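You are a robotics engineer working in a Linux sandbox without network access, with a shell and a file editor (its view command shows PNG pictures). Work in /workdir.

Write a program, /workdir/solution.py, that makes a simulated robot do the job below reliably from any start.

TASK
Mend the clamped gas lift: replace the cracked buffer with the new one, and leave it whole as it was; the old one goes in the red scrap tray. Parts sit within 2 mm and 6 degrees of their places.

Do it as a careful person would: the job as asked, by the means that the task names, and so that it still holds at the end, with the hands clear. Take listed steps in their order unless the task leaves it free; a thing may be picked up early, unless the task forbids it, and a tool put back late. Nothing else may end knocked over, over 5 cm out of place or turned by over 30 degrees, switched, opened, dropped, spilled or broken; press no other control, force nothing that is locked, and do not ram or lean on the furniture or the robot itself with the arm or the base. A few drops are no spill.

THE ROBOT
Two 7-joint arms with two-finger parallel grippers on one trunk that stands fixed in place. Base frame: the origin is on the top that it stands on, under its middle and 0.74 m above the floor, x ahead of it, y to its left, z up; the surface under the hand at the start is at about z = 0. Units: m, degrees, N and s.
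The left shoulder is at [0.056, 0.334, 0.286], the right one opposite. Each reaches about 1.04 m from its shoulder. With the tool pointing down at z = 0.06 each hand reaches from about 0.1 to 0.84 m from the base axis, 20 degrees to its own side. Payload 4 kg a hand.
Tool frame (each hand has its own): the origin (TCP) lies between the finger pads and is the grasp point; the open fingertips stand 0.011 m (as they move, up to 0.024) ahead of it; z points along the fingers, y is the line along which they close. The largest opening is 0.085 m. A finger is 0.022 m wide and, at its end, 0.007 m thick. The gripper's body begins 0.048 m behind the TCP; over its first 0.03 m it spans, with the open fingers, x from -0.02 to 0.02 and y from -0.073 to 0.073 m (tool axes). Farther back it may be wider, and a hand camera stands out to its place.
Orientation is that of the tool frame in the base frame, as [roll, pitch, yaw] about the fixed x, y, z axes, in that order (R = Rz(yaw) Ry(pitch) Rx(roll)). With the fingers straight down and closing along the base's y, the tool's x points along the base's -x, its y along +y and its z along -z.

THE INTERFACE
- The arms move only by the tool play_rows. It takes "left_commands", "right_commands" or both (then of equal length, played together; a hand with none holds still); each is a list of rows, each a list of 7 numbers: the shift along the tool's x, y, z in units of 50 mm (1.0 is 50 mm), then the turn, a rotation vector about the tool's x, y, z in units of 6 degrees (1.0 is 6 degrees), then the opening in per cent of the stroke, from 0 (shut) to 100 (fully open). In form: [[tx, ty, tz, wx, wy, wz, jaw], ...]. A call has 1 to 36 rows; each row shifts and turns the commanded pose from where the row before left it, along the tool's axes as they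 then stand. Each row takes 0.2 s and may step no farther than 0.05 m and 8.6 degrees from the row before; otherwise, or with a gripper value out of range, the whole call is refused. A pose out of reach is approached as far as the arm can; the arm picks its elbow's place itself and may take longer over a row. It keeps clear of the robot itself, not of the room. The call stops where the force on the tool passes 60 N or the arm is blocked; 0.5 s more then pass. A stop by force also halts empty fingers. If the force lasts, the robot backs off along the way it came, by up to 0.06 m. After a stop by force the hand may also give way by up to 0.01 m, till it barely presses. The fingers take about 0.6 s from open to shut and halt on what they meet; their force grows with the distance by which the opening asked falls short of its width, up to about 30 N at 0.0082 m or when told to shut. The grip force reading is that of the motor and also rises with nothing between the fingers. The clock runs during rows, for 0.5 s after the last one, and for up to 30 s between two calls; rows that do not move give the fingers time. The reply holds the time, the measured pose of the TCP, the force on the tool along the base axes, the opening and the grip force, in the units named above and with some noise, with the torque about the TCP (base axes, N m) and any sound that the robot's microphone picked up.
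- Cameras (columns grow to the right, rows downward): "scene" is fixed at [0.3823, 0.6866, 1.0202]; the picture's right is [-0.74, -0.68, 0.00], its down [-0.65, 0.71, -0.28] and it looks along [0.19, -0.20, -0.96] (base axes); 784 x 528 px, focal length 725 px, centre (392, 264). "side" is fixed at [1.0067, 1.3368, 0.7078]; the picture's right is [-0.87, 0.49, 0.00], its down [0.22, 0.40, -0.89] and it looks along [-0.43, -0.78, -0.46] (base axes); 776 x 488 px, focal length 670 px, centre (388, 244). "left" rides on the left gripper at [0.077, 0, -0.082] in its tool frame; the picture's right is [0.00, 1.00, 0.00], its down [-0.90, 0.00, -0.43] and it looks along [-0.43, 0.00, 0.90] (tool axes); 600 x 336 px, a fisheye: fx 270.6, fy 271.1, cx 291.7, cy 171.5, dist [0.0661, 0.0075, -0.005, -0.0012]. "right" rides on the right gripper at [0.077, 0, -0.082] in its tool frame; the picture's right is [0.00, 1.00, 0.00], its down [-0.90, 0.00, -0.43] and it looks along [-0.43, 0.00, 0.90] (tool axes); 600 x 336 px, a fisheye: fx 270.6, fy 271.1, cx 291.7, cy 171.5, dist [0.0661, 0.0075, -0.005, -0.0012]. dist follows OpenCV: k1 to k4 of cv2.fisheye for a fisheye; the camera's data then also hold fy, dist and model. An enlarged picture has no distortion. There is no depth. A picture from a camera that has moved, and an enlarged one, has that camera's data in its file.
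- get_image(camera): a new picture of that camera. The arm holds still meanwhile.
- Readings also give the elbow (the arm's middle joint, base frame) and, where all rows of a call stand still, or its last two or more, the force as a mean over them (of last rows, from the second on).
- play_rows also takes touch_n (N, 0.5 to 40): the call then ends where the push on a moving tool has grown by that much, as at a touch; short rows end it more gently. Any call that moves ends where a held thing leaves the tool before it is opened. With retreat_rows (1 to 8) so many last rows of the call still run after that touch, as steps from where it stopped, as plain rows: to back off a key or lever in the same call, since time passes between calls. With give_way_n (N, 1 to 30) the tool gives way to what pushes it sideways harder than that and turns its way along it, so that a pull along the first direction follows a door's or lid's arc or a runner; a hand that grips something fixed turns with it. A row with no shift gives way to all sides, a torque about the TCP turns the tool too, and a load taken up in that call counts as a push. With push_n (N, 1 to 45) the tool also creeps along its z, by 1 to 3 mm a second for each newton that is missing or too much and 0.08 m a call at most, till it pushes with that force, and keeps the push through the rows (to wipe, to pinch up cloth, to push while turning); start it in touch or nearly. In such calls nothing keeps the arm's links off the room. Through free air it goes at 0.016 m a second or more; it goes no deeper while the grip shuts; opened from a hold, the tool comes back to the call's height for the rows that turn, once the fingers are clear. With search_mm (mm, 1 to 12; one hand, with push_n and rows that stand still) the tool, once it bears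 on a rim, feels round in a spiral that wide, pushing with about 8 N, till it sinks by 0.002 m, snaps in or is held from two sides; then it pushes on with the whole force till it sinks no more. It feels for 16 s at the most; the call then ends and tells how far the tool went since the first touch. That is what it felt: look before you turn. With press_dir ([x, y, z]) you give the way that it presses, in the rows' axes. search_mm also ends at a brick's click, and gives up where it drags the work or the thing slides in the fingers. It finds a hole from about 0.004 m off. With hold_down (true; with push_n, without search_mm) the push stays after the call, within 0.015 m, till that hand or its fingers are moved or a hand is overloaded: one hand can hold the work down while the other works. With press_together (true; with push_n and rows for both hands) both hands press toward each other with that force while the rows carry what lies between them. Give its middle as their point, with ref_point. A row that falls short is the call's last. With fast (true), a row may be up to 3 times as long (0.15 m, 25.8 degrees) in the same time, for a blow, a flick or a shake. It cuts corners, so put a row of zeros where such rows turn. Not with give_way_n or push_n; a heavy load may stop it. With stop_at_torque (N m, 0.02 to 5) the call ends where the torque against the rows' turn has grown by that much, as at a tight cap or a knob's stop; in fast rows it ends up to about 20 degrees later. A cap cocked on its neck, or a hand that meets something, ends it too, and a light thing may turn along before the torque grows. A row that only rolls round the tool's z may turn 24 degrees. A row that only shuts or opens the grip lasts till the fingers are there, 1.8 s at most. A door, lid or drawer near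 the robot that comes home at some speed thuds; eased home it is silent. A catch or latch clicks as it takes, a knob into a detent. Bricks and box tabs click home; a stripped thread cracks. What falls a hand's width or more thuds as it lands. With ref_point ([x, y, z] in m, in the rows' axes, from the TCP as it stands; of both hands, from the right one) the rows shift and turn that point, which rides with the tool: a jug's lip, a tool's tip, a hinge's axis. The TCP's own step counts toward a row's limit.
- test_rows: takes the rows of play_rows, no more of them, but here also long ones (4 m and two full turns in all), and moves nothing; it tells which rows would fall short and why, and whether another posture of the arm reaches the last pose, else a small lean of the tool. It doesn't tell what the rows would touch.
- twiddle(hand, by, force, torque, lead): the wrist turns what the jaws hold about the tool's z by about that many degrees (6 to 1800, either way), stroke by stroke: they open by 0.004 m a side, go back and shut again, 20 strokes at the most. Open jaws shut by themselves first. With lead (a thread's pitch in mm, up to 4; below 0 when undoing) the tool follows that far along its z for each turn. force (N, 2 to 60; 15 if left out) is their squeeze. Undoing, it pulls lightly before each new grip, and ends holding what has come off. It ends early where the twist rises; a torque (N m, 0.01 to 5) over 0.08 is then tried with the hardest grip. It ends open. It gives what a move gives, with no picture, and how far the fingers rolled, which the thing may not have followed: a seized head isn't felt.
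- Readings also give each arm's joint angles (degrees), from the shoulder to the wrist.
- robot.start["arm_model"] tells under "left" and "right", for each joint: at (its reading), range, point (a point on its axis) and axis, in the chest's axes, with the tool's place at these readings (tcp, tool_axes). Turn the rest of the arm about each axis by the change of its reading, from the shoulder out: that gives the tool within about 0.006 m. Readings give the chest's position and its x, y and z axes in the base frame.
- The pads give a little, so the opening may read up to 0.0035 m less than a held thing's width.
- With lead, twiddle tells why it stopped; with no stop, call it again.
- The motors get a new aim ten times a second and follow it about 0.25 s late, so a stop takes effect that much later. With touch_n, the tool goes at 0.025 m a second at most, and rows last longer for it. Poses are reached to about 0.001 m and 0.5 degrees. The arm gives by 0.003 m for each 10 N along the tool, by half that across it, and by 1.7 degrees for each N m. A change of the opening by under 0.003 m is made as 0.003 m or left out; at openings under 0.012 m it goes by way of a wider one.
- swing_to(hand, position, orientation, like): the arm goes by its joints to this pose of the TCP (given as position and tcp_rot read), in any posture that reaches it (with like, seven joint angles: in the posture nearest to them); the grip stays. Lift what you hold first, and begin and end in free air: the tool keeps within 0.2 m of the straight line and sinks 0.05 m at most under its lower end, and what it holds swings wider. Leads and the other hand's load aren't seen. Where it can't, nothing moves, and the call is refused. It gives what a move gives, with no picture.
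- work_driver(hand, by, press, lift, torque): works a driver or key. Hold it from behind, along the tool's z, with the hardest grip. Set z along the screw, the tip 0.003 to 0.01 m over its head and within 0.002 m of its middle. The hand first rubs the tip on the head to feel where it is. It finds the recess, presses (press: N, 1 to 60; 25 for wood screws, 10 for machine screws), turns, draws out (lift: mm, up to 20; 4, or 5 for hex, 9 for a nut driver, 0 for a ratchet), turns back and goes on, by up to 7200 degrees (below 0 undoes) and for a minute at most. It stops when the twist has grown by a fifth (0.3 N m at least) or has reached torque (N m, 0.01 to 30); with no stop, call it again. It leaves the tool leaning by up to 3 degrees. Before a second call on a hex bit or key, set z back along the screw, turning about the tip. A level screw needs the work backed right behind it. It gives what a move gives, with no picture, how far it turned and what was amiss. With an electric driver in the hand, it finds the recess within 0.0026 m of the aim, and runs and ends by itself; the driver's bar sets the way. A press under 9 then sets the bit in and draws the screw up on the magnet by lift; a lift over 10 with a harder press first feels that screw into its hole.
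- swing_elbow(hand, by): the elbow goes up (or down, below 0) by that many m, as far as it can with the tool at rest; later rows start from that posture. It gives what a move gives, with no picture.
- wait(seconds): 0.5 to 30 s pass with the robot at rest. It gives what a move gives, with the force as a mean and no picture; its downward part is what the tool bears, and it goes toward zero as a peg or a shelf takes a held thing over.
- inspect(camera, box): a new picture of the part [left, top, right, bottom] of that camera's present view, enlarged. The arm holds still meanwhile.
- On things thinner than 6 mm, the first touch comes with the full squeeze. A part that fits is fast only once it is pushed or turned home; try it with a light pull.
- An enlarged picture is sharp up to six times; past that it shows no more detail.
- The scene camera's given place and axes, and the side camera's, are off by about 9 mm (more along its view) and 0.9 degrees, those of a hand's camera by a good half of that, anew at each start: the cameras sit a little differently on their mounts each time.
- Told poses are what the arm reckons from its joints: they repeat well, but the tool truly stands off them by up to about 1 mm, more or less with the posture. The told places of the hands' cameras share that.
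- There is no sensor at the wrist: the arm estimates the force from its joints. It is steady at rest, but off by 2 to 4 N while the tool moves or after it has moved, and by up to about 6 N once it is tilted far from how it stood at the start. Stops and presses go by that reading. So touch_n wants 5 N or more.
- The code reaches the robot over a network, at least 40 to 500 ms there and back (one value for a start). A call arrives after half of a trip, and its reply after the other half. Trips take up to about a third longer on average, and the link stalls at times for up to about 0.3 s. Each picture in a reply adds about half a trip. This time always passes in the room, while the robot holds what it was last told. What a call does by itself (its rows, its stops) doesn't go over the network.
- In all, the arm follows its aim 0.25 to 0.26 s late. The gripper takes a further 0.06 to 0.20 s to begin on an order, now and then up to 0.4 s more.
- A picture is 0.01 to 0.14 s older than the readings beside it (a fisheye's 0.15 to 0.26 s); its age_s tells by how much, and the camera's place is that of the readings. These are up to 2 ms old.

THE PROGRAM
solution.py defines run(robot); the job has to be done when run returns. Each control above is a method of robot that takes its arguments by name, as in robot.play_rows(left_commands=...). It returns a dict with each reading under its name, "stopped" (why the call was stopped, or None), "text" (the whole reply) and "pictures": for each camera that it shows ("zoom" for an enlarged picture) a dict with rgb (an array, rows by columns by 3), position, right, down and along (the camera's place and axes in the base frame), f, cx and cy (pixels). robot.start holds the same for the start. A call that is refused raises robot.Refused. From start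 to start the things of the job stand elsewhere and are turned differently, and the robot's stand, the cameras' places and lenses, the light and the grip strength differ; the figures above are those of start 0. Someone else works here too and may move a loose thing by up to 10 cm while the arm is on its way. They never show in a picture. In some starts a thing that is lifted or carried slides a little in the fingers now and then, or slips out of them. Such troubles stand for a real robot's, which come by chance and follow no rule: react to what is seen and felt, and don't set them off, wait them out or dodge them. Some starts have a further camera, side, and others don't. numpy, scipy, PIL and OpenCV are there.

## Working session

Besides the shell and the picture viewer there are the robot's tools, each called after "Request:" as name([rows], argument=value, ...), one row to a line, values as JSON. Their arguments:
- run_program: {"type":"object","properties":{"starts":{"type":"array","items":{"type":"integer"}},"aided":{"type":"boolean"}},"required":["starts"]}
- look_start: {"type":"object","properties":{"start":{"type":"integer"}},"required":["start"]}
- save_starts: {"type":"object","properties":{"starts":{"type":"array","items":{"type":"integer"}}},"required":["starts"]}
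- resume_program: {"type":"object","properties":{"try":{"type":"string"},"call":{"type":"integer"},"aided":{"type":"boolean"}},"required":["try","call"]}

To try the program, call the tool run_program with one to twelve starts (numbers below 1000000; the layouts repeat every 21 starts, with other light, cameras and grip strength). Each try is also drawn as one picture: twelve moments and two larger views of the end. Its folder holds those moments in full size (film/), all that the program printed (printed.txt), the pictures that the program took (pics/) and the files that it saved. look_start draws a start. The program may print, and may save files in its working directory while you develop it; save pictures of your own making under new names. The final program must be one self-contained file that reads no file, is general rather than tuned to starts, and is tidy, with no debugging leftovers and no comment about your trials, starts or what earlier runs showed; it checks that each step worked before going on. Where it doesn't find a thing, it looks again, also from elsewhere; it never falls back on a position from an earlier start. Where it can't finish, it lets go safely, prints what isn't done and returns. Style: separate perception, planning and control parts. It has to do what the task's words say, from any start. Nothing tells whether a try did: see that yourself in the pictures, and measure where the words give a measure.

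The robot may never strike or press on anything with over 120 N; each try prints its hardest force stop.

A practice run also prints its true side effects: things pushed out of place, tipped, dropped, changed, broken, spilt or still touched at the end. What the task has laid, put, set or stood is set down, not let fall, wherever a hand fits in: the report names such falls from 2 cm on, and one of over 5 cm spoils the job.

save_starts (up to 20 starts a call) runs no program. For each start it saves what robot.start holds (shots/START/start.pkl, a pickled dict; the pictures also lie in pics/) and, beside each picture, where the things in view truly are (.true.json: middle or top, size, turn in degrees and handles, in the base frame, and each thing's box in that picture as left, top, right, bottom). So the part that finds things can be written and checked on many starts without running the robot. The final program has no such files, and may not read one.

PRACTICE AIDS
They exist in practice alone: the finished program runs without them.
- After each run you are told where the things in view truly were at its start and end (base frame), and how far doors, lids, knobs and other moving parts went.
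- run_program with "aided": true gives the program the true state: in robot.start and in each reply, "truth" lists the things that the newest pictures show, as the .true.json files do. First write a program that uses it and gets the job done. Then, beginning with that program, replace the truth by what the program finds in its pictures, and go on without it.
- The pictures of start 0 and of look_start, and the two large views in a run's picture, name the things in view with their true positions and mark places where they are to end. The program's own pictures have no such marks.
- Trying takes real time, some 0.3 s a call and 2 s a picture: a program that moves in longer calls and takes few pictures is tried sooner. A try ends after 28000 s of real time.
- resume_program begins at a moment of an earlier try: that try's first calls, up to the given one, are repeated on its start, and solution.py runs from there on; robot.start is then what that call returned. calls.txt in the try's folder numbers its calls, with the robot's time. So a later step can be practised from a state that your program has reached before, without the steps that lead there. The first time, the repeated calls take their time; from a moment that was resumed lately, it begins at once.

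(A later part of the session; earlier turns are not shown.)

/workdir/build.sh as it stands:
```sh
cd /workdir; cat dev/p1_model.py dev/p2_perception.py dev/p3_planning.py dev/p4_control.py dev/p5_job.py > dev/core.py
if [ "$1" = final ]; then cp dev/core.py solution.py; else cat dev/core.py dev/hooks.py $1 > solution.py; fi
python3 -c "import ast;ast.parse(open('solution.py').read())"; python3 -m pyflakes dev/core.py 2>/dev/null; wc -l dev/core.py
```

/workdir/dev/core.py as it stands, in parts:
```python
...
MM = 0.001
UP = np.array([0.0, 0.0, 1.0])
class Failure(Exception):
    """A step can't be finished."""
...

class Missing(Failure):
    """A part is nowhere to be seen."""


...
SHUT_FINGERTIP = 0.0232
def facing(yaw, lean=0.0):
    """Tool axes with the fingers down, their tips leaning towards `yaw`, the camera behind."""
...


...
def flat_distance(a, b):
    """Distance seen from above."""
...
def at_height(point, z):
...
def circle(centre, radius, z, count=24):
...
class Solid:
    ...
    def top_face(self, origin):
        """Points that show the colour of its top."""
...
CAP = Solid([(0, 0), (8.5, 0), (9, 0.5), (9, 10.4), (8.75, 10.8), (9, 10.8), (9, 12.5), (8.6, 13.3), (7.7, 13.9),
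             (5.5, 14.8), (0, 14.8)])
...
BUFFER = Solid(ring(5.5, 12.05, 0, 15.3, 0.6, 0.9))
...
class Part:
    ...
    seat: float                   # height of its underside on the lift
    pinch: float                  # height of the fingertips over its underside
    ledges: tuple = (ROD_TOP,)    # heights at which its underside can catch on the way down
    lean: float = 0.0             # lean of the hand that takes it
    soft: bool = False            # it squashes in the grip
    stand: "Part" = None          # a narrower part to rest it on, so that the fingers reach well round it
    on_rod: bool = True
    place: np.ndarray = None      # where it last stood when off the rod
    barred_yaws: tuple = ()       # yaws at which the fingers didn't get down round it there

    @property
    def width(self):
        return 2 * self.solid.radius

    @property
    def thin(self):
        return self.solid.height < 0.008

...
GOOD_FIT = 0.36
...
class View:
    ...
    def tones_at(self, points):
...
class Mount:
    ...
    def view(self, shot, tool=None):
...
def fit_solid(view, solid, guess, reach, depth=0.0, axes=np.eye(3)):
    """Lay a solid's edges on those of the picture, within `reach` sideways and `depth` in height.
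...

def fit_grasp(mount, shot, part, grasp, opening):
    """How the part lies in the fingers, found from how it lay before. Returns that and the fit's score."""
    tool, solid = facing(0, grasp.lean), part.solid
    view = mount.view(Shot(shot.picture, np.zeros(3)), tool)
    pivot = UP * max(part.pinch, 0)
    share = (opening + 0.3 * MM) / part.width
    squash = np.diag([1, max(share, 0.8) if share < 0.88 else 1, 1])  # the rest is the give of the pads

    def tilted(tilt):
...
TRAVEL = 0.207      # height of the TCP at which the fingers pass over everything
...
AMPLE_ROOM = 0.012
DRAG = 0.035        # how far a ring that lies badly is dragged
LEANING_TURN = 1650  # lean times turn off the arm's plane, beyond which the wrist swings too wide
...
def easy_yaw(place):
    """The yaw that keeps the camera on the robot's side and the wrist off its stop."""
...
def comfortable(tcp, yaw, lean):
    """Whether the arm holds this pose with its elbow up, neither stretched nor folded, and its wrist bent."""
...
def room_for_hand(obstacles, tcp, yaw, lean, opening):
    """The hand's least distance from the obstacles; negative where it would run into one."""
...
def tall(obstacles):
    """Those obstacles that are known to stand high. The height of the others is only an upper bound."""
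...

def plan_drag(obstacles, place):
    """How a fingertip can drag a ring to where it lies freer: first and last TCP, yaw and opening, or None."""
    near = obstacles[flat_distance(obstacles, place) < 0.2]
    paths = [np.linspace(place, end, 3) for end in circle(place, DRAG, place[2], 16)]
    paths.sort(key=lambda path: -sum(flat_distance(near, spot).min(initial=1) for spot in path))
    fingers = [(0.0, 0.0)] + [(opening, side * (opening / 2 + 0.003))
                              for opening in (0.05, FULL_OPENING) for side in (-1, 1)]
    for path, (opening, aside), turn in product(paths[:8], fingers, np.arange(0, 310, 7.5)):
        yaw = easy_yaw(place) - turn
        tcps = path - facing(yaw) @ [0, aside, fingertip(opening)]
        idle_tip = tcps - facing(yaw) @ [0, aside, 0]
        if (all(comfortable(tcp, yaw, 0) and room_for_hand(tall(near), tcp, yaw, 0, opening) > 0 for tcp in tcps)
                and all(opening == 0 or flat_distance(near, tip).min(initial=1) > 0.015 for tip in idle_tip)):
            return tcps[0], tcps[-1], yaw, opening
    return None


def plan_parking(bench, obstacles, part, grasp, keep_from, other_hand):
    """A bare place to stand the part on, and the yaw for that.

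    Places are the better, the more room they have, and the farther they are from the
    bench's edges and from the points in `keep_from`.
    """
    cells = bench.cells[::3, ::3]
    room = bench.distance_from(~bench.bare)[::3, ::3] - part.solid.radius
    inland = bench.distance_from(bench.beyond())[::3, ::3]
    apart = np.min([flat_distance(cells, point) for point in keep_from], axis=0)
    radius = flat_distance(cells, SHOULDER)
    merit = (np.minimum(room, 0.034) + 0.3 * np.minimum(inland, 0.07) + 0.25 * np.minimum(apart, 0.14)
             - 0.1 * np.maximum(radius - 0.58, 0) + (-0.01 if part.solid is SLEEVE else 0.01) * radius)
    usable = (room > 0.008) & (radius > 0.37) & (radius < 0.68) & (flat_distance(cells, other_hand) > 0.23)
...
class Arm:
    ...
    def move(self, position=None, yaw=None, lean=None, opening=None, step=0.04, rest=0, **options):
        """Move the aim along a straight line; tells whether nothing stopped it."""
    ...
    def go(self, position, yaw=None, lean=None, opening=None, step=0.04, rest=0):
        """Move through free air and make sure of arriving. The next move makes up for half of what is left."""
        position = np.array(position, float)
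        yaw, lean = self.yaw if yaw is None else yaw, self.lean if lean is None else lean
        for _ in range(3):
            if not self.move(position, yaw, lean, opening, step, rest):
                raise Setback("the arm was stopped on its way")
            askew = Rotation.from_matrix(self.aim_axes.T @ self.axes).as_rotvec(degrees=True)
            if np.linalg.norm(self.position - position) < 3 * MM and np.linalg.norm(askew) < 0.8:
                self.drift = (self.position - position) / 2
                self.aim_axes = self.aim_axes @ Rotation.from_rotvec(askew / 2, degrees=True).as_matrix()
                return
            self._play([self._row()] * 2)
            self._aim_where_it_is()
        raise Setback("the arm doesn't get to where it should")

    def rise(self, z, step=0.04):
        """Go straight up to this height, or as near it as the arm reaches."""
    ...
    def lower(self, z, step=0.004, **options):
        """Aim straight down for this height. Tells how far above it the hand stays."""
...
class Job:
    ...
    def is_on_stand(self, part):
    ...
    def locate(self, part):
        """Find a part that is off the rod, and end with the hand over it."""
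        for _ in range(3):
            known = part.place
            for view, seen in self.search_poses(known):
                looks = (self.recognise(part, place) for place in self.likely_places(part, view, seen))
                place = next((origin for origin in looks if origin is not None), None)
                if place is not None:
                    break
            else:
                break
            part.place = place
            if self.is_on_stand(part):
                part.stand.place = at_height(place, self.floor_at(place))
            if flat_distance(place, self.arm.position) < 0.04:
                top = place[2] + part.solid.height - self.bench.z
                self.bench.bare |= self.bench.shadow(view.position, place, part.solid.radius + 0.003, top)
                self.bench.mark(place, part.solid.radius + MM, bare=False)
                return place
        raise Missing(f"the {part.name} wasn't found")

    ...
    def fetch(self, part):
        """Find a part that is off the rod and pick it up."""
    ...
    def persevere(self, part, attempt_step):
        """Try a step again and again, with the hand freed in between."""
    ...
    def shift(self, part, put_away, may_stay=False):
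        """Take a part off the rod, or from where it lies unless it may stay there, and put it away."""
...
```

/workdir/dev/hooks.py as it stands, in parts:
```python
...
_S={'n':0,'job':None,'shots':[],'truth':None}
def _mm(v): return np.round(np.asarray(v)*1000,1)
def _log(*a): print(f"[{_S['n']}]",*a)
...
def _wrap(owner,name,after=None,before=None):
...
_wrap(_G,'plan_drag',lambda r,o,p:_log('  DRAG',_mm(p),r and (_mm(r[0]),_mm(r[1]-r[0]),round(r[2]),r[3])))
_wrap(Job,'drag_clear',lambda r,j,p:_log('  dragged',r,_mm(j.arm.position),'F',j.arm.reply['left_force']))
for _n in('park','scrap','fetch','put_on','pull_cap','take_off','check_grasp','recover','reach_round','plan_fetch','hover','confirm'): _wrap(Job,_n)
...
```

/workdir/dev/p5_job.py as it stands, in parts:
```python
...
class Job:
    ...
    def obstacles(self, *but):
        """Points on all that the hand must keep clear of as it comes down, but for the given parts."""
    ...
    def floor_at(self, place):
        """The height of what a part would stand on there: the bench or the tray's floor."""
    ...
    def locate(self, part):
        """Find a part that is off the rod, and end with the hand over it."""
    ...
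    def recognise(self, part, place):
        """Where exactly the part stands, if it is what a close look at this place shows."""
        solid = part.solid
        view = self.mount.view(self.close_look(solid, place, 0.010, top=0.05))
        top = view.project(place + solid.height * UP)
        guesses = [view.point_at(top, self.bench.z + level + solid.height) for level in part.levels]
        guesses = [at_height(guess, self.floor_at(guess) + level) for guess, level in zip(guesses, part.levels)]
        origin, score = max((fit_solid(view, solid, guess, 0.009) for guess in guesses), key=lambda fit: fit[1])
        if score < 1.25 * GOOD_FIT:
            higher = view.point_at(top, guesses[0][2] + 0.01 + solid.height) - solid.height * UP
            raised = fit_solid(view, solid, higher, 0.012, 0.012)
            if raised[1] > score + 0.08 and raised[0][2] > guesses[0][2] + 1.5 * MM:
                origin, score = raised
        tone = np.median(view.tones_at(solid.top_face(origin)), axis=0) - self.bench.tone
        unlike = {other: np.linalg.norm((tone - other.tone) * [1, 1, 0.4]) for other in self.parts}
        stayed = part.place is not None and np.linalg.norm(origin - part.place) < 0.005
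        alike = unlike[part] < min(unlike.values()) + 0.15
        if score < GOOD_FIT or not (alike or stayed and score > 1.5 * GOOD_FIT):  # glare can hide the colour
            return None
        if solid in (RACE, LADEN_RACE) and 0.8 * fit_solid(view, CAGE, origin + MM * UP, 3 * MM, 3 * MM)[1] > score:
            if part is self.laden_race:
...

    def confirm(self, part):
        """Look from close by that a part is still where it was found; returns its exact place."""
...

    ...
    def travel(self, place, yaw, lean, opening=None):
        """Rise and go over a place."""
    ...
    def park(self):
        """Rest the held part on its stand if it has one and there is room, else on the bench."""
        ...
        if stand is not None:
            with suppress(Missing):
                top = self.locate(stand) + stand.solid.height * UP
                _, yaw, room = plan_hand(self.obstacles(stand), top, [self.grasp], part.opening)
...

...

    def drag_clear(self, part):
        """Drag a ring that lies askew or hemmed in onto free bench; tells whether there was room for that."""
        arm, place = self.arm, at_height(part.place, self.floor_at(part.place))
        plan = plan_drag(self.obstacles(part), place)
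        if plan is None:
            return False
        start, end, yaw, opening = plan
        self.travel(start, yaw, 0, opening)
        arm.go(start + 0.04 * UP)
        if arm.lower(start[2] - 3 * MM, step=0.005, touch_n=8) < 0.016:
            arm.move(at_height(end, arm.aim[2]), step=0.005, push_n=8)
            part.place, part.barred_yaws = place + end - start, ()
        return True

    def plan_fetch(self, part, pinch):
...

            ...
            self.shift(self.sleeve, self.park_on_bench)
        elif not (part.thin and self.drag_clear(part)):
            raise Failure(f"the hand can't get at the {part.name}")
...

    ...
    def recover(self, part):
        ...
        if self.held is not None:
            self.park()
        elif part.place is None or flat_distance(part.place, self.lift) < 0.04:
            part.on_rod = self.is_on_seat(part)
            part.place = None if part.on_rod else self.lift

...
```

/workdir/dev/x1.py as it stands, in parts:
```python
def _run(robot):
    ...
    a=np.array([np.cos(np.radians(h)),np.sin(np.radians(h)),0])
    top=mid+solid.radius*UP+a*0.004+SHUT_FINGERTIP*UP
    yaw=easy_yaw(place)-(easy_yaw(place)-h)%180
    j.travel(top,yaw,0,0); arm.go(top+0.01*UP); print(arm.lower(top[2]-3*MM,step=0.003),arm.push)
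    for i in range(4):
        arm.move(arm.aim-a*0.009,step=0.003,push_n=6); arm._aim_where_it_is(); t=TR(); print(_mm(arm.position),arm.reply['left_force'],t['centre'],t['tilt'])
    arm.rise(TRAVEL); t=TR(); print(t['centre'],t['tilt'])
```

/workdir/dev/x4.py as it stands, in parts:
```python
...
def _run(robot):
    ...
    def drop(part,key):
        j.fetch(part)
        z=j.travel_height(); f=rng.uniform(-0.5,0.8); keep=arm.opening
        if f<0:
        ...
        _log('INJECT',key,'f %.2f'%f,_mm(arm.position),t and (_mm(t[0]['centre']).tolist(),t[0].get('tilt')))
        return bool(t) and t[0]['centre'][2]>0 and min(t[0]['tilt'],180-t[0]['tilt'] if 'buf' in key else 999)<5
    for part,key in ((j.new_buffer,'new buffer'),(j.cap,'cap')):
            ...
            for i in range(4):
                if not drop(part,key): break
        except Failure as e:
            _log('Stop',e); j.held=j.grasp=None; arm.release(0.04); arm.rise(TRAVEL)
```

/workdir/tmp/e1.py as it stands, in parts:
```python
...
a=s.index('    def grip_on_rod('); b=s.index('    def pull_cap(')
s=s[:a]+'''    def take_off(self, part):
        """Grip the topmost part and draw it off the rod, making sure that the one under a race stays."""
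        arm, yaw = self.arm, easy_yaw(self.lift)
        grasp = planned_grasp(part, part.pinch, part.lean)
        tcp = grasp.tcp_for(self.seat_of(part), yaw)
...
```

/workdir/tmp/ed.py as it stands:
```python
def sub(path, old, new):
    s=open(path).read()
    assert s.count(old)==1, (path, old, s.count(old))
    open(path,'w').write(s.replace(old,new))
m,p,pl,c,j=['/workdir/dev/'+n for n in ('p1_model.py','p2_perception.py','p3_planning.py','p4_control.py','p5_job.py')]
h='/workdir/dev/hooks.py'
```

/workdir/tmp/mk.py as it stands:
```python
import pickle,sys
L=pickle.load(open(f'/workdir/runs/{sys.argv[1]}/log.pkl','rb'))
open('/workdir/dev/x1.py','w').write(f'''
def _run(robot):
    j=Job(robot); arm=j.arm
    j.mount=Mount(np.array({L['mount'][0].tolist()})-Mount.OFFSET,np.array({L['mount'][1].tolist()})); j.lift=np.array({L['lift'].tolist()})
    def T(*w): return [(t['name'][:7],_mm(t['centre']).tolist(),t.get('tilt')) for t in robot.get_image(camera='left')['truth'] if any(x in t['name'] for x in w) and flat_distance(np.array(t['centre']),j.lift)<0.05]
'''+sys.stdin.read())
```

```bash
cd /workdir; cut -c1-420 runs/078_start1/printed.txt | head -12; sed "s/KEYNAME/'cap'/" tmp/lying_body.txt | python3 tmp/mk.py 077_start9; sh build.sh dev/x1.py
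```

```text
{'name': 'new buffer', 'centre': [0.575, 0.46, 0.011], 'size': [0.024, 0.024, 0.015], 'yaw': 24.0, 'tilt': 90, 'foot_top_z': [-0.005, 0.027]}
[(0, 0.15), (15, 0.2), (30, 0.21), (45, 0.15), (60, 0.14), (75, 0.14), (90, 0.14), (105, 0.3), (120, 0.38), (135, 0.17), (150, 0.12), (165, 0.11), (180, 0.15), (195, 0.2), (210, 0.21), (225, 0.14), (240, 0.13), (255, 0.14), (270, 0.14), (285, 0.3), (300, 0.38), (315, 0.17), (330, 0.12), (345, 0.11)] 0.4409308433532715 upright 0.23522987948455454
0.3818766850276616 300 [574.1 460.7  12.3]
0.0011999999999999927 2.1
[572.9 462.3  45.4] [3.3, -3.5, 7.1] [0.575, 0.461, 0.011] 88
[568.5 471.2  47.8] [0.9, -1.7, 9.7] [0.573, 0.464, 0.012] 69
[562.3 482.3  48.7] [0.4, 1.0, 5.5] [0.57, 0.47, 0.013] 42
[557.1 489.   44.5] [-0.1, 1.7, 0.2] [0.568, 0.473, 0.012] 24
[0.566, 0.477, 0.008] 0
calls 22 pics 1 cpu 1 real 26
                                                                                                                                                                                                                                                                                                                                                                                                                                    
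1634 dev/core.py
```

Request:
resume_program(try="077_start9", call=95, aided=true)

```text
start 9: the program ran to its end; ended at 171 s after 22 calls; force stops 0; side effects: gl stop on the floor; picture: runs/079_start9/film.png
truly, at the start (base frame, m): new buffer middle [0.656, 0.594, 0.008], turned 96.0 degrees; outer sleeve middle [0.708, 0.508, 0.094], turned -135.0 degrees; copper washer middle [0.708, 0.508, 0.153], turned -135.0 degrees; retaining cap middle [0.708, 0.508, 0.163], turned -135.0 degrees; scrap tray top [0.475, 0.346, 0.004], turned -135.0 degrees; red scrap tray middle [0.475, 0.346, 0.013], turned -135.0 degrees
truly, at the end (base frame, m): new buffer middle [0.354, 1.041, -0.729], turned -17.0 degrees; outer sleeve middle [0.708, 0.508, 0.094], turned -135.0 degrees; copper washer middle [0.708, 0.508, 0.153], turned -135.0 degrees; retaining cap middle [0.602, 0.404, 0.009], turned -170.0 degrees; scrap tray top [0.475, 0.346, 0.004], turned -135.0 degrees; leaflet middle [0.741, 0.304, 0.133], turned -138.0 degrees; red scrap tray middle [0.475, 0.346, 0.013], turned -135.0 degrees
```

```bash
cd /workdir; cut -c1-420 runs/079_start9/printed.txt | head -12
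```

```text
{'name': 'retaining cap', 'centre': [0.602, 0.399, 0.009], 'size': [0.018, 0.018, 0.014], 'yaw': -173.0, 'tilt': 88, 'foot_top_z': [-0.003, 0.021]}
[(0, 0.26), (15, 0.2), (30, 0.17), (45, 0.13), (60, 0.15), (75, 0.23), (90, 0.47), (105, 0.25), (120, 0.19), (135, 0.16), (150, 0.2), (165, 0.23), (180, 0.29), (195, 0.26), (210, 0.19), (225, 0.14), (240, 0.15), (255, 0.23), (270, 0.48), (285, 0.27), (300, 0.18), (315, 0.17), (330, 0.18), (345, 0.21)] 0.35021185874938965 upright 0.3371990931009892
0.4764522836013837 270 [601.7 400.6   9.3]
0.002800000000000011 5.0
[602.4 403.5  41.6] [-3.2, -1.8, 6.7] [0.602, 0.4, 0.009] 87
[602.5 413.7  41.6] [-1.4, -1.7, 5.8] [0.602, 0.403, 0.01] 77
[600.5 424.   38.2] [-0.8, -0.6, 1.3] [0.602, 0.403, 0.009] 87
[601.5 432.7  31.6] [-0.4, 0.3, 1.3] [0.602, 0.404, 0.009] 86
[0.602, 0.404, 0.009] 86
calls 22 pics 1 cpu 1 real 23
                                                                                                                                                                                                                                                                                                                                                                                                                                    
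```

```bash
cd /workdir; ls runs/079_start9/pics runs/078_start1/pics | grep zoom; python3 - <<'EOF'
import cv2,numpy as np,glob
ims=[cv2.resize(cv2.imread(sorted(glob.glob(f'runs/{r}/pics/*_zoom.png'))[-1]),(420,420)) for r in ('078_start1','079_start9')]
cv2.imwrite('tmp/a.png',np.hstack(ims))
EOF
```

```text
145_zoom.json
145_zoom.png
120_zoom.json
120_zoom.png
```

View /workdir/tmp/a.png

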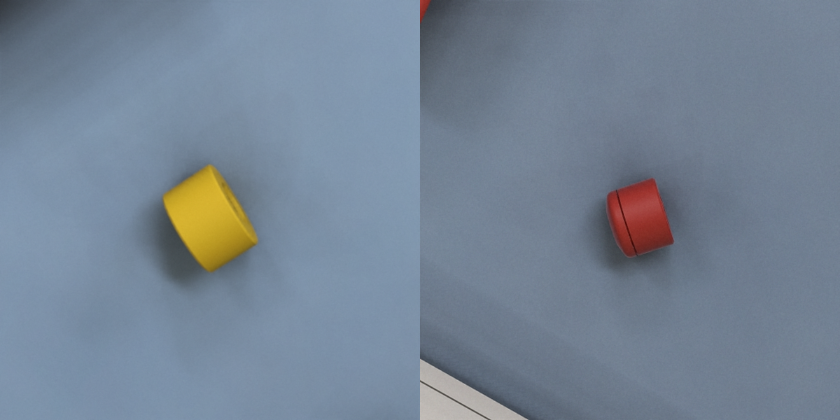

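```bash
cd /workdir; sed -i 's/a\*0.004+SHUT/a*-0.011+SHUT/; s/for i in range(4):/for i in range(5):/; s/arm.aim-a\*0.009,step=0.003,push_n=6/arm.aim-a*0.005,step=0.002,push_n=5/' tmp/lying_body.txt; sed "s/KEYNAME/'cap'/" tmp/lying_body.txt | python3 tmp/mk.py 077_start9; sh build.sh dev/x1.py
```

```text
1634 dev/core.py
```

Request:
resume_program(try="077_start9", call=95, aided=true)

```text
start 9: the program ran to its end; ended at 172 s after 25 calls; force stops 0; side effects: gl stop on the floor; picture: runs/080_start9/film.png
truly, at the start (base frame, m): new buffer middle [0.656, 0.594, 0.008], turned 96.0 degrees; outer sleeve middle [0.708, 0.508, 0.094], turned -135.0 degrees; copper washer middle [0.708, 0.508, 0.153], turned -135.0 degrees; retaining cap middle [0.708, 0.508, 0.163], turned -135.0 degrees; scrap tray top [0.475, 0.346, 0.004], turned -135.0 degrees; red scrap tray middle [0.475, 0.346, 0.013], turned -135.0 degrees
truly, at the end (base frame, m): new buffer middle [0.354, 1.041, -0.729], turned -17.0 degrees; outer sleeve middle [0.708, 0.508, 0.094], turned -135.0 degrees; copper washer middle [0.708, 0.508, 0.153], turned -135.0 degrees; retaining cap middle [0.601, 0.41, 0.007], turned -113.0 degrees; scrap tray top [0.475, 0.346, 0.004], turned -135.0 degrees; leaflet middle [0.741, 0.304, 0.133], turned -138.0 degrees; red scrap tray middle [0.475, 0.346, 0.013], turned -135.0 degrees
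```

```bash
cd /workdir; cut -c1-120 runs/080_start9/printed.txt | head -11 | tail -9
```

```text
0.4858631353924869 270 [602.1 400.7   9.3]
0.002700000000000008 7.3
[601.5 416.7  41.3] [-2.8, 0.5, 6.2] [0.602, 0.402, 0.01] 74
[601.3 422.3  40.7] [-2.1, 1.0, 2.4] [0.601, 0.405, 0.011] 55
[601.4 426.9  38.6] [-1.6, -0.1, 1.7] [0.601, 0.408, 0.011] 38
[601.8 431.8  31.9] [-0.7, 0.0, 1.6] [0.601, 0.41, 0.007] 0
[601.8 436.4  29.6] [-0.7, -0.1, 1.2] [0.601, 0.41, 0.007] 0
[0.601, 0.41, 0.007] 0
calls 25 pics 1 cpu 1 real 24
```

```bash
cd /workdir/tmp; rm -rf dev_bak7; cp -r ../dev dev_bak7; python3 - <<'EOF'
from ed import *
sub(m, '''class Missing(Failure):
    """A part is nowhere to be seen."""
''', '''class Toppled(Setback):
    """A part lies on its side."""


class Missing(Failure):
    """A part is nowhere to be seen."""
''')
sub(m, '''    barred_yaws: tuple = ()       # yaws at which the fingers didn't get down round it there
''', '''    heading: float = None         # which way its top points, if it lies on its side there
    barred_yaws: tuple = ()       # yaws at which the fingers didn't get down round it there
''')
sub(p, '''def fit_grasp(mount''', '''def fit_lying(view, solid, guess, reach):
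    """Like `fit_solid` for a solid on its side. Returns its middle, the heading of its top and the score."""
    def fit(heading, middle, reach):
        axes = Rotation.from_euler("yz", [90, heading], degrees=True).as_matrix()
        half = axes @ UP * solid.height / 2
        origin, score = fit_solid(view, solid, middle - half, reach, axes=axes)
        return origin + half, heading, score

    middle, rough, _ = max((fit(heading, guess, reach) for heading in range(0, 180, 10)), key=lambda trial: trial[2])
    trials = [fit(rough + turn + end, middle, 2 * MM) for turn in range(-6, 7, 2) for end in (0, 180)]
    return max(trials, key=lambda trial: trial[2])


def fit_grasp(mount''')
sub(pl, '''def plan_drag(obstacles, place):
    """How a fingertip can drag a ring to where it lies freer: first and last TCP, yaw and opening, or None."""
    near = obstacles[flat_distance(obstacles, place) < 0.2]
    paths = [np.linspace(place, end, 3) for end in circle(place, DRAG, place[2], 16)]
    paths.sort(key=lambda path: -sum(flat_distance(near, spot).min(initial=1) for spot in path))
''', '''def freedom(obstacles, path):
    """How far a path keeps from the obstacles on the whole, seen from above."""
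    return sum(flat_distance(obstacles, spot).min(initial=1) for spot in path)


def passable(obstacles, tcps, yaw, opening):
    return all(comfortable(tcp, yaw, 0) and room_for_hand(tall(obstacles), tcp, yaw, 0, opening) > 0 for tcp in tcps)


def plan_drag(obstacles, place):
    """How a fingertip can drag a part to where it lies freer: first and last TCP, yaw and opening, or None."""
    near = obstacles[flat_distance(obstacles, place) < 0.2]
    paths = [np.linspace(place, end, 3) for end in circle(place, DRAG, place[2], 16)]
    paths.sort(key=lambda path: -freedom(near, path))
''')
sub(pl, '''        idle_tip = tcps - facing(yaw) @ [0, aside, 0]
        if (all(comfortable(tcp, yaw, 0) and room_for_hand(tall(near), tcp, yaw, 0, opening) > 0 for tcp in tcps)
                and all(opening == 0 or flat_distance(near, tip).min(initial=1) > 0.015 for tip in idle_tip)):
            return tcps[0], tcps[-1], yaw, opening
    return None
''', '''        idle_tip = tcps - facing(yaw) @ [0, aside, 0]
        if passable(near, tcps, yaw, opening) and (opening == 0 or freedom(near, idle_tip) > 0.055):
            return tcps[0], tcps[-1], yaw, opening
    return None


def plan_tipping(obstacles, part):
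    """As `plan_drag`, for the edge of the shut fingertips to roll a lying part onto its underside."""
    ridge = part.place + (part.width + SHUT_FINGERTIP) * UP
    away = facing(part.heading)[:, 0]
    ways = [away] if part.solid is CAP else [away, -away]
    ways.sort(key=lambda way: -freedom(obstacles, [ridge + part.width * way]))
    for way, turn in product(ways, np.arange((easy_yaw(ridge) - part.heading) % 90, 310, 90)):
        yaw = easy_yaw(ridge) - turn
        start = ridge + way * (np.abs(way @ facing(yaw)) @ [0.011, 0.007, 0])
        tcps = np.linspace(start, start + 1.15 * part.width * way, 3)
        if passable(obstacles, tcps, yaw, 0):
            return tcps[0], tcps[-1], yaw, 0.0
    return None
''')
sub(pl, "DRAG = 0.035        # how far a ring that lies badly is dragged", "DRAG = 0.035        # how far a part that lies badly is dragged")
sub(j, '''        if score < 1.25 * GOOD_FIT:
            higher''', '''        if score < 1.25 * GOOD_FIT and solid in (CAP, BUFFER):
            self.notice_toppled(part, view, place, score)
        elif score < 1.25 * GOOD_FIT:
            higher''')
sub(j, '''        tone = np.median(view.tones_at(solid.top_face(origin)), axis=0) - self.bench.tone
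        unlike = {other: np.linalg.norm((tone - other.tone) * [1, 1, 0.4]) for other in self.parts}
        stayed = part.place is not None and np.linalg.norm(origin - part.place) < 0.005
        alike = unlike[part] < min(unlike.values()) + 0.15
''', '''        stayed = part.place is not None and np.linalg.norm(origin - part.place) < 0.005
        alike = self.shows_colour(part, view, solid.top_face(origin))
''')
sub(j, '''    def confirm(self, part):''', '''    def shows_colour(self, part, view, points):
        """Whether these points look as much like the part as like any other."""
        tone = np.median(view.tones_at(points), axis=0) - self.bench.tone
        unlike = {other: np.linalg.norm((tone - other.tone) * [1, 1, 0.4]) for other in self.parts}
        return unlike[part] < min(unlike.values()) + 0.15

    def notice_toppled(self, part, view, place, upright_score):
        """Raise a setback if the view shows the part on its side rather than upright."""
        floor = self.floor_at(place)
        middle, heading, score = fit_lying(view, part.solid, at_height(place, floor + part.solid.radius), 0.012)
        if score > max(upright_score, GOOD_FIT) and self.shows_colour(part, view, circle(middle, 3 * MM, middle[2])):
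            part.place, part.heading = at_height(middle, floor), heading
            raise Toppled(f"the {part.name} lies on its side")

    def confirm(self, part):''')
sub(j, "            with suppress(Missing):\n                top =", "            with suppress(Missing, Toppled):\n                top =")
sub(j, '''    def drag_clear(self, part):
        """Drag a ring that lies askew or hemmed in onto free bench; tells whether there was room for that."""
        arm, place = self.arm, at_height(part.place, self.floor_at(part.place))
        plan = plan_drag(self.obstacles(part), place)
        if plan is None:
            return False
        start, end, yaw, opening = plan
        self.travel(start, yaw, 0, opening)
        arm.go(start + 0.04 * UP)
        if arm.lower(start[2] - 3 * MM, step=0.005, touch_n=8) < 0.016:
            arm.move(at_height(end, arm.aim[2]), step=0.005, push_n=8)
            part.place, part.barred_yaws = place + end - start, ()
        return True
''', '''    def drag(self, part, start, end, yaw, opening):
        """Bear on a part with a fingertip and draw it along."""
        arm = self.arm
        self.travel(start, yaw, 0, opening)
        arm.go(start + 0.04 * UP)
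        if arm.lower(start[2] - 3 * MM, step=0.005, touch_n=8) < 0.014 + part.solid.height:
            arm.move(at_height(end, arm.aim[2]), step=0.0025, push_n=6)
            part.place, part.barred_yaws = part.place + end - start, ()
        arm.rise(TRAVEL, step=0.015)

    def drag_clear(self, part):
        """Drag a part that lies askew or hemmed in onto free bench; tells whether there was room for that."""
        plan = plan_drag(self.obstacles(part), at_height(part.place, self.floor_at(part.place)))
        if plan is not None:
            self.drag(part, *plan)
        return plan is not None

    def stand_up(self, part):
        """Look at a toppled part from right above, and roll it back onto its underside."""
        part.heading = None
        with suppress(Toppled):
            self.locate(part)
        if part.heading is not None:
            plan = plan_tipping(self.obstacles(part), part)
            part.heading = None
            if plan is not None:
                self.drag(part, *plan)
            elif not self.drag_clear(part):
                raise Failure(f"the hand can't get at the {part.name}")
''')
sub(j, "        elif not (part.thin and self.drag_clear(part)):", "        elif part is self.sleeve or not self.drag_clear(part):")
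sub(j, '''            self.park()
        elif part.place is None''', '''            self.park()
        elif part.heading is not None:
            self.stand_up(part)
        elif part.place is None''')
sub(h, "_wrap(Job,'drag_clear',lambda r,j,p:_log('  dragged',r,_mm(j.arm.position),'F',j.arm.reply['left_force']))",
 "_wrap(_G,'plan_tipping',lambda r,o,p:_log('  RIGHT',_mm(p.place),p.heading,r and (_mm(r[0]),_mm(r[1]-r[0]),round(r[2]))))\n_wrap(_G,'fit_lying',lambda r,*a:(_log('  lying',_mm(r[0]),r[1],'%.2f'%r[2],'other end %.2f'%max(f[1] for f in _S['fits'][-14:][1-int(np.argmax([f[1] for f in _S['fits'][-14:]]))%2::2])),_S.__setitem__('fits',_S['fits'][:-32])))")
EOF
cd ..; sh build.sh dev/x4.py; awk 'length>120' dev/p*.py; grep -n 'def recognise' -A28 dev/p5_job.py
```

```text
1707 dev/core.py
186:    def recognise(self, part, place):
187-        """Where exactly the part stands, if it is what a close look at this place shows."""
188-        solid = part.solid
189-        view = self.mount.view(self.close_look(solid, place, 0.010, top=0.05))
190-        top = view.project(place + solid.height * UP)
191-        guesses = [view.point_at(top, self.bench.z + level + solid.height) for level in part.levels]
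192-        guesses = [at_height(guess, self.floor_at(guess) + level) for guess, level in zip(guesses, part.levels)]
193-        origin, score = max((fit_solid(view, solid, guess, 0.009) for guess in guesses), key=lambda fit: fit[1])
194-        if score < 1.25 * GOOD_FIT and solid in (CAP, BUFFER):
195-            self.notice_toppled(part, view, place, score)
196-        elif score < 1.25 * GOOD_FIT:
197-            higher = view.point_at(top, guesses[0][2] + 0.01 + solid.height) - solid.height * UP
198-            raised = fit_solid(view, solid, higher, 0.012, 0.012)
199-            if raised[1] > score + 0.08 and raised[0][2] > guesses[0][2] + 1.5 * MM:
200-                origin, score = raised
201-        stayed = part.place is not None and np.linalg.norm(origin - part.place) < 0.005
202-        alike = self.shows_colour(part, view, solid.top_face(origin))
203-        if score < GOOD_FIT or not (alike or stayed and score > 1.5 * GOOD_FIT):  # glare can hide the colour
204-            return None
205-        if solid in (RACE, LADEN_RACE) and 0.8 * fit_solid(view, CAGE, origin + MM * UP, 3 * MM, 3 * MM)[1] > score:
206-            if part is self.laden_race:
207-                self.stray_cage.place = origin
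208-                raise Missing(f"the {self.cage.name} has left the {self.lower_race.name}")
209-            return None
210-        return origin
211-
212-    def shows_colour(self, part, view, points):
213-        """Whether these points look as much like the part as like any other."""
214-        tone = np.median(view.tones_at(points), axis=0) - self.bench.tone
```

```bash
cd /workdir/tmp; python3 - <<'EOF'
from ed import *
sub(j, '''        if score < 1.25 * GOOD_FIT and solid in (CAP, BUFFER):
            self.notice_toppled(part, view, place, score)
        elif score < 1.25 * GOOD_FIT:
''', '''        if score < 1.25 * GOOD_FIT:
''')
sub(j, '''                origin, score = raised
''', '''                origin, score = raised
            if solid in (CAP, BUFFER):
                self.notice_toppled(part, view, place, score)
''')
sub(j, '''        part.heading = None
        with suppress(Toppled):
            self.locate(part)
        if part.heading is not None:
            plan = plan_tipping(self.obstacles(part), part)
            part.heading = None
            if plan is not None:
                self.drag(part, *plan)
            elif not self.drag_clear(part):
                raise Failure(f"the hand can't get at the {part.name}")
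''', '''        try:
            self.locate(part)
        except Toppled:
            plan = plan_tipping(self.obstacles(part), part)
            if plan is not None:
                self.drag(part, *plan)
            elif not self.drag_clear(part):
                raise Failure(f"the hand can't get at the {part.name}") from None
''')
sub(j, '''            part.place = place
            if self.is_on_stand(part):''', '''            part.place, part.heading = place, None
            if self.is_on_stand(part):''')
EOF
cd ..; python3 - <<'EOF'
s=open('dev/x4.py').read()
s=s.replace("        j.fetch(part)\n","        j.persevere(part,lambda a:j.fetch(part))\n")
s=s.replace("return bool(t) and t[0]['centre'][2]>0 and min(t[0]['tilt'],180-t[0]['tilt'] if 'buf' in key else 999)<5","return not t or t[0]['centre'][2]>0")
s=s.replace("                if not drop(part,key): break\n","                if not drop(part,key): break\n            else: j.shift(part,j.park_on_bench)\n")
s=s.replace("range(4)","range(3)").replace("rng.uniform(-0.5,0.8)","rng.uniform(-0.5,0.6)")
open('dev/x4.py','w').write(s)
EOF
sh build.sh dev/x4.py
```

```text
1705 dev/core.py
```

Request:
run_program(starts=[1,3,5,11,13,15], aided=true)

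```text
start 1: the program ran to its end; ended at 272 s after 162 calls; force stops 0; side effects: gl clip on the floor; picture: runs/081_start1/film.png
truly, at the start (base frame, m): new buffer middle [0.617, 0.452, 0.008], turned -166.0 degrees; outer sleeve middle [0.708, 0.508, 0.094], turned -135.0 degrees; copper washer middle [0.708, 0.508, 0.153], turned -135.0 degrees; retaining cap middle [0.708, 0.508, 0.163], turned -135.0 degrees; scrap tray top [0.47, 0.406, 0.004], turned 114.0 degrees; red scrap tray middle [0.47, 0.406, 0.013], turned 114.0 degrees
truly, at the end (base frame, m): new buffer middle [0.609, 0.404, 0.008], turned -59.0 degrees; outer sleeve middle [0.708, 0.508, 0.094], turned -135.0 degrees; copper washer middle [0.708, 0.508, 0.153], turned -135.0 degrees; retaining cap middle [1.138, 1.567, -0.733], turned -175.0 degrees; scrap tray top [0.47, 0.406, 0.004], turned 114.0 degrees; red scrap tray middle [0.47, 0.406, 0.013], turned 114.0 degrees; leaflet middle [0.684, 0.235, 0.133], turned -130.0 degrees

start 3: the program ran to its end; ended at 620 s after 316 calls; force stops 0; side effects: none; picture: runs/081_start3/film.png
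truly, at the start (base frame, m): new buffer middle [0.567, 0.5, 0.008], turned 52.0 degrees; outer sleeve middle [0.708, 0.508, 0.094], turned -135.0 degrees; copper washer middle [0.708, 0.508, 0.153], turned -135.0 degrees; retaining cap middle [0.708, 0.508, 0.163], turned -135.0 degrees; scrap tray top [0.475, 0.346, 0.004], turned -135.0 degrees; red scrap tray middle [0.475, 0.346, 0.013], turned -135.0 degrees; leaflet middle [0.715, 0.305, 0.133], turned -137.0 degrees
truly, at the end (base frame, m): new buffer middle [0.568, 0.536, 0.008], turned -67.0 degrees; outer sleeve middle [0.708, 0.508, 0.094], turned -135.0 degrees; copper washer middle [0.708, 0.508, 0.153], turned -135.0 degrees; retaining cap middle [0.592, 0.429, 0.007], turned 137.0 degrees; scrap tray top [0.475, 0.346, 0.004], turned -135.0 degrees; leaflet middle [0.715, 0.305, 0.133], turned -137.0 degrees; red scrap tray middle [0.475, 0.346, 0.013], turned -135.0 degrees

start 5: the program ran to its end; ended at 256 s after 146 calls; force stops 0; side effects: gl clip on the floor; picture: runs/081_start5/film.png
truly, at the start (base frame, m): new buffer middle [0.48, 0.482, 0.008], turned 168.0 degrees; outer sleeve middle [0.708, 0.508, 0.094], turned -135.0 degrees; copper washer middle [0.708, 0.508, 0.153], turned -135.0 degrees; retaining cap middle [0.708, 0.508, 0.163], turned -135.0 degrees; scrap tray top [0.582, 0.401, 0.004], turned -130.0 degrees; red scrap tray middle [0.582, 0.401, 0.013], turned -130.0 degrees
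truly, at the end (base frame, m): new buffer middle [0.532, 0.495, 0.008], turned -124.0 degrees; outer sleeve middle [0.708, 0.508, 0.094], turned -135.0 degrees; copper washer middle [0.708, 0.508, 0.153], turned -135.0 degrees; retaining cap middle [-0.047, 1.55, -0.733], turned 172.0 degrees; scrap tray top [0.581, 0.399, 0.004], turned -130.0 degrees; red scrap tray middle [0.581, 0.399, 0.013], turned -130.0 degrees; leaflet middle [0.686, 0.275, 0.133], turned -135.0 degrees

start 11: the program ran to its end; ended at 345 s after 228 calls; force stops 0; side effects: none; picture: runs/081_start11/film.png
truly, at the start (base frame, m): new buffer middle [0.564, 0.376, 0.008], turned -147.0 degrees; outer sleeve middle [0.708, 0.508, 0.094], turned -135.0 degrees; copper washer middle [0.708, 0.508, 0.153], turned -135.0 degrees; retaining cap middle [0.708, 0.508, 0.163], turned -135.0 degrees; scrap tray top [0.61, 0.57, 0.004], turned -170.0 degrees; red scrap tray middle [0.61, 0.57, 0.013], turned -170.0 degrees
truly, at the end (base frame, m): new buffer middle [0.578, 0.372, 0.008], turned -26.0 degrees; outer sleeve middle [0.708, 0.508, 0.094], turned -135.0 degrees; copper washer middle [0.708, 0.508, 0.153], turned -135.0 degrees; retaining cap middle [0.592, 0.429, 0.007], turned 177.0 degrees; scrap tray top [0.582, 0.584, 0.004], turned -176.0 degrees; leaflet middle [0.725, 0.28, 0.133], turned -131.0 degrees; red scrap tray middle [0.582, 0.584, 0.013], turned -176.0 degrees

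start 13: the program ran to its end; ended at 451 s after 399 calls; force stops 0; side effects: gl scrap tray was pushed out of place; picture: runs/081_start13/film.png
truly, at the start (base frame, m): new buffer middle [0.544, 0.426, 0.008], turned -91.0 degrees; outer sleeve middle [0.708, 0.508, 0.094], turned -135.0 degrees; copper washer middle [0.708, 0.508, 0.153], turned -135.0 degrees; retaining cap middle [0.708, 0.508, 0.163], turned -135.0 degrees; scrap tray top [0.475, 0.346, 0.004], turned -135.0 degrees; red scrap tray middle [0.475, 0.346, 0.013], turned -135.0 degrees; leaflet middle [0.71, 0.249, 0.133], turned -131.0 degrees
truly, at the end (base frame, m): new buffer middle [0.568, 0.536, 0.008], turned -39.0 degrees; outer sleeve middle [0.708, 0.508, 0.094], turned -135.0 degrees; copper washer middle [0.708, 0.508, 0.153], turned -135.0 degrees; retaining cap middle [0.556, -0.066, 0.008], turned -115.0 degrees; scrap tray top [0.516, 0.3, 0.004], turned -128.0 degrees; leaflet middle [0.71, 0.249, 0.133], turned -131.0 degrees; red scrap tray middle [0.516, 0.3, 0.013], turned -128.0 degrees

start 15: the program ran to its end; ended at 393 s after 220 calls; force stops 0; side effects: none; picture: runs/081_start15/film.png
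truly, at the start (base frame, m): new buffer middle [0.494, 0.481, 0.008], turned -172.0 degrees; outer sleeve middle [0.708, 0.508, 0.094], turned -135.0 degrees; copper washer middle [0.708, 0.508, 0.153], turned -135.0 degrees; retaining cap middle [0.708, 0.508, 0.163], turned -135.0 degrees; scrap tray top [0.581, 0.409, 0.004], turned -68.0 degrees
truly, at the end (base frame, m): new buffer middle [0.521, 0.296, 0.008], turned 46.0 degrees; outer sleeve middle [0.708, 0.508, 0.094], turned -135.0 degrees; copper washer middle [0.708, 0.508, 0.153], turned -135.0 degrees; retaining cap middle [0.566, 0.537, 0.007], turned 148.0 degrees; scrap tray top [0.581, 0.408, 0.004], turned -68.0 degrees; red scrap tray middle [0.581, 0.408, 0.013], turned -68.0 degrees; leaflet middle [0.73, 0.265, 0.133], turned -137.0 degrees
```

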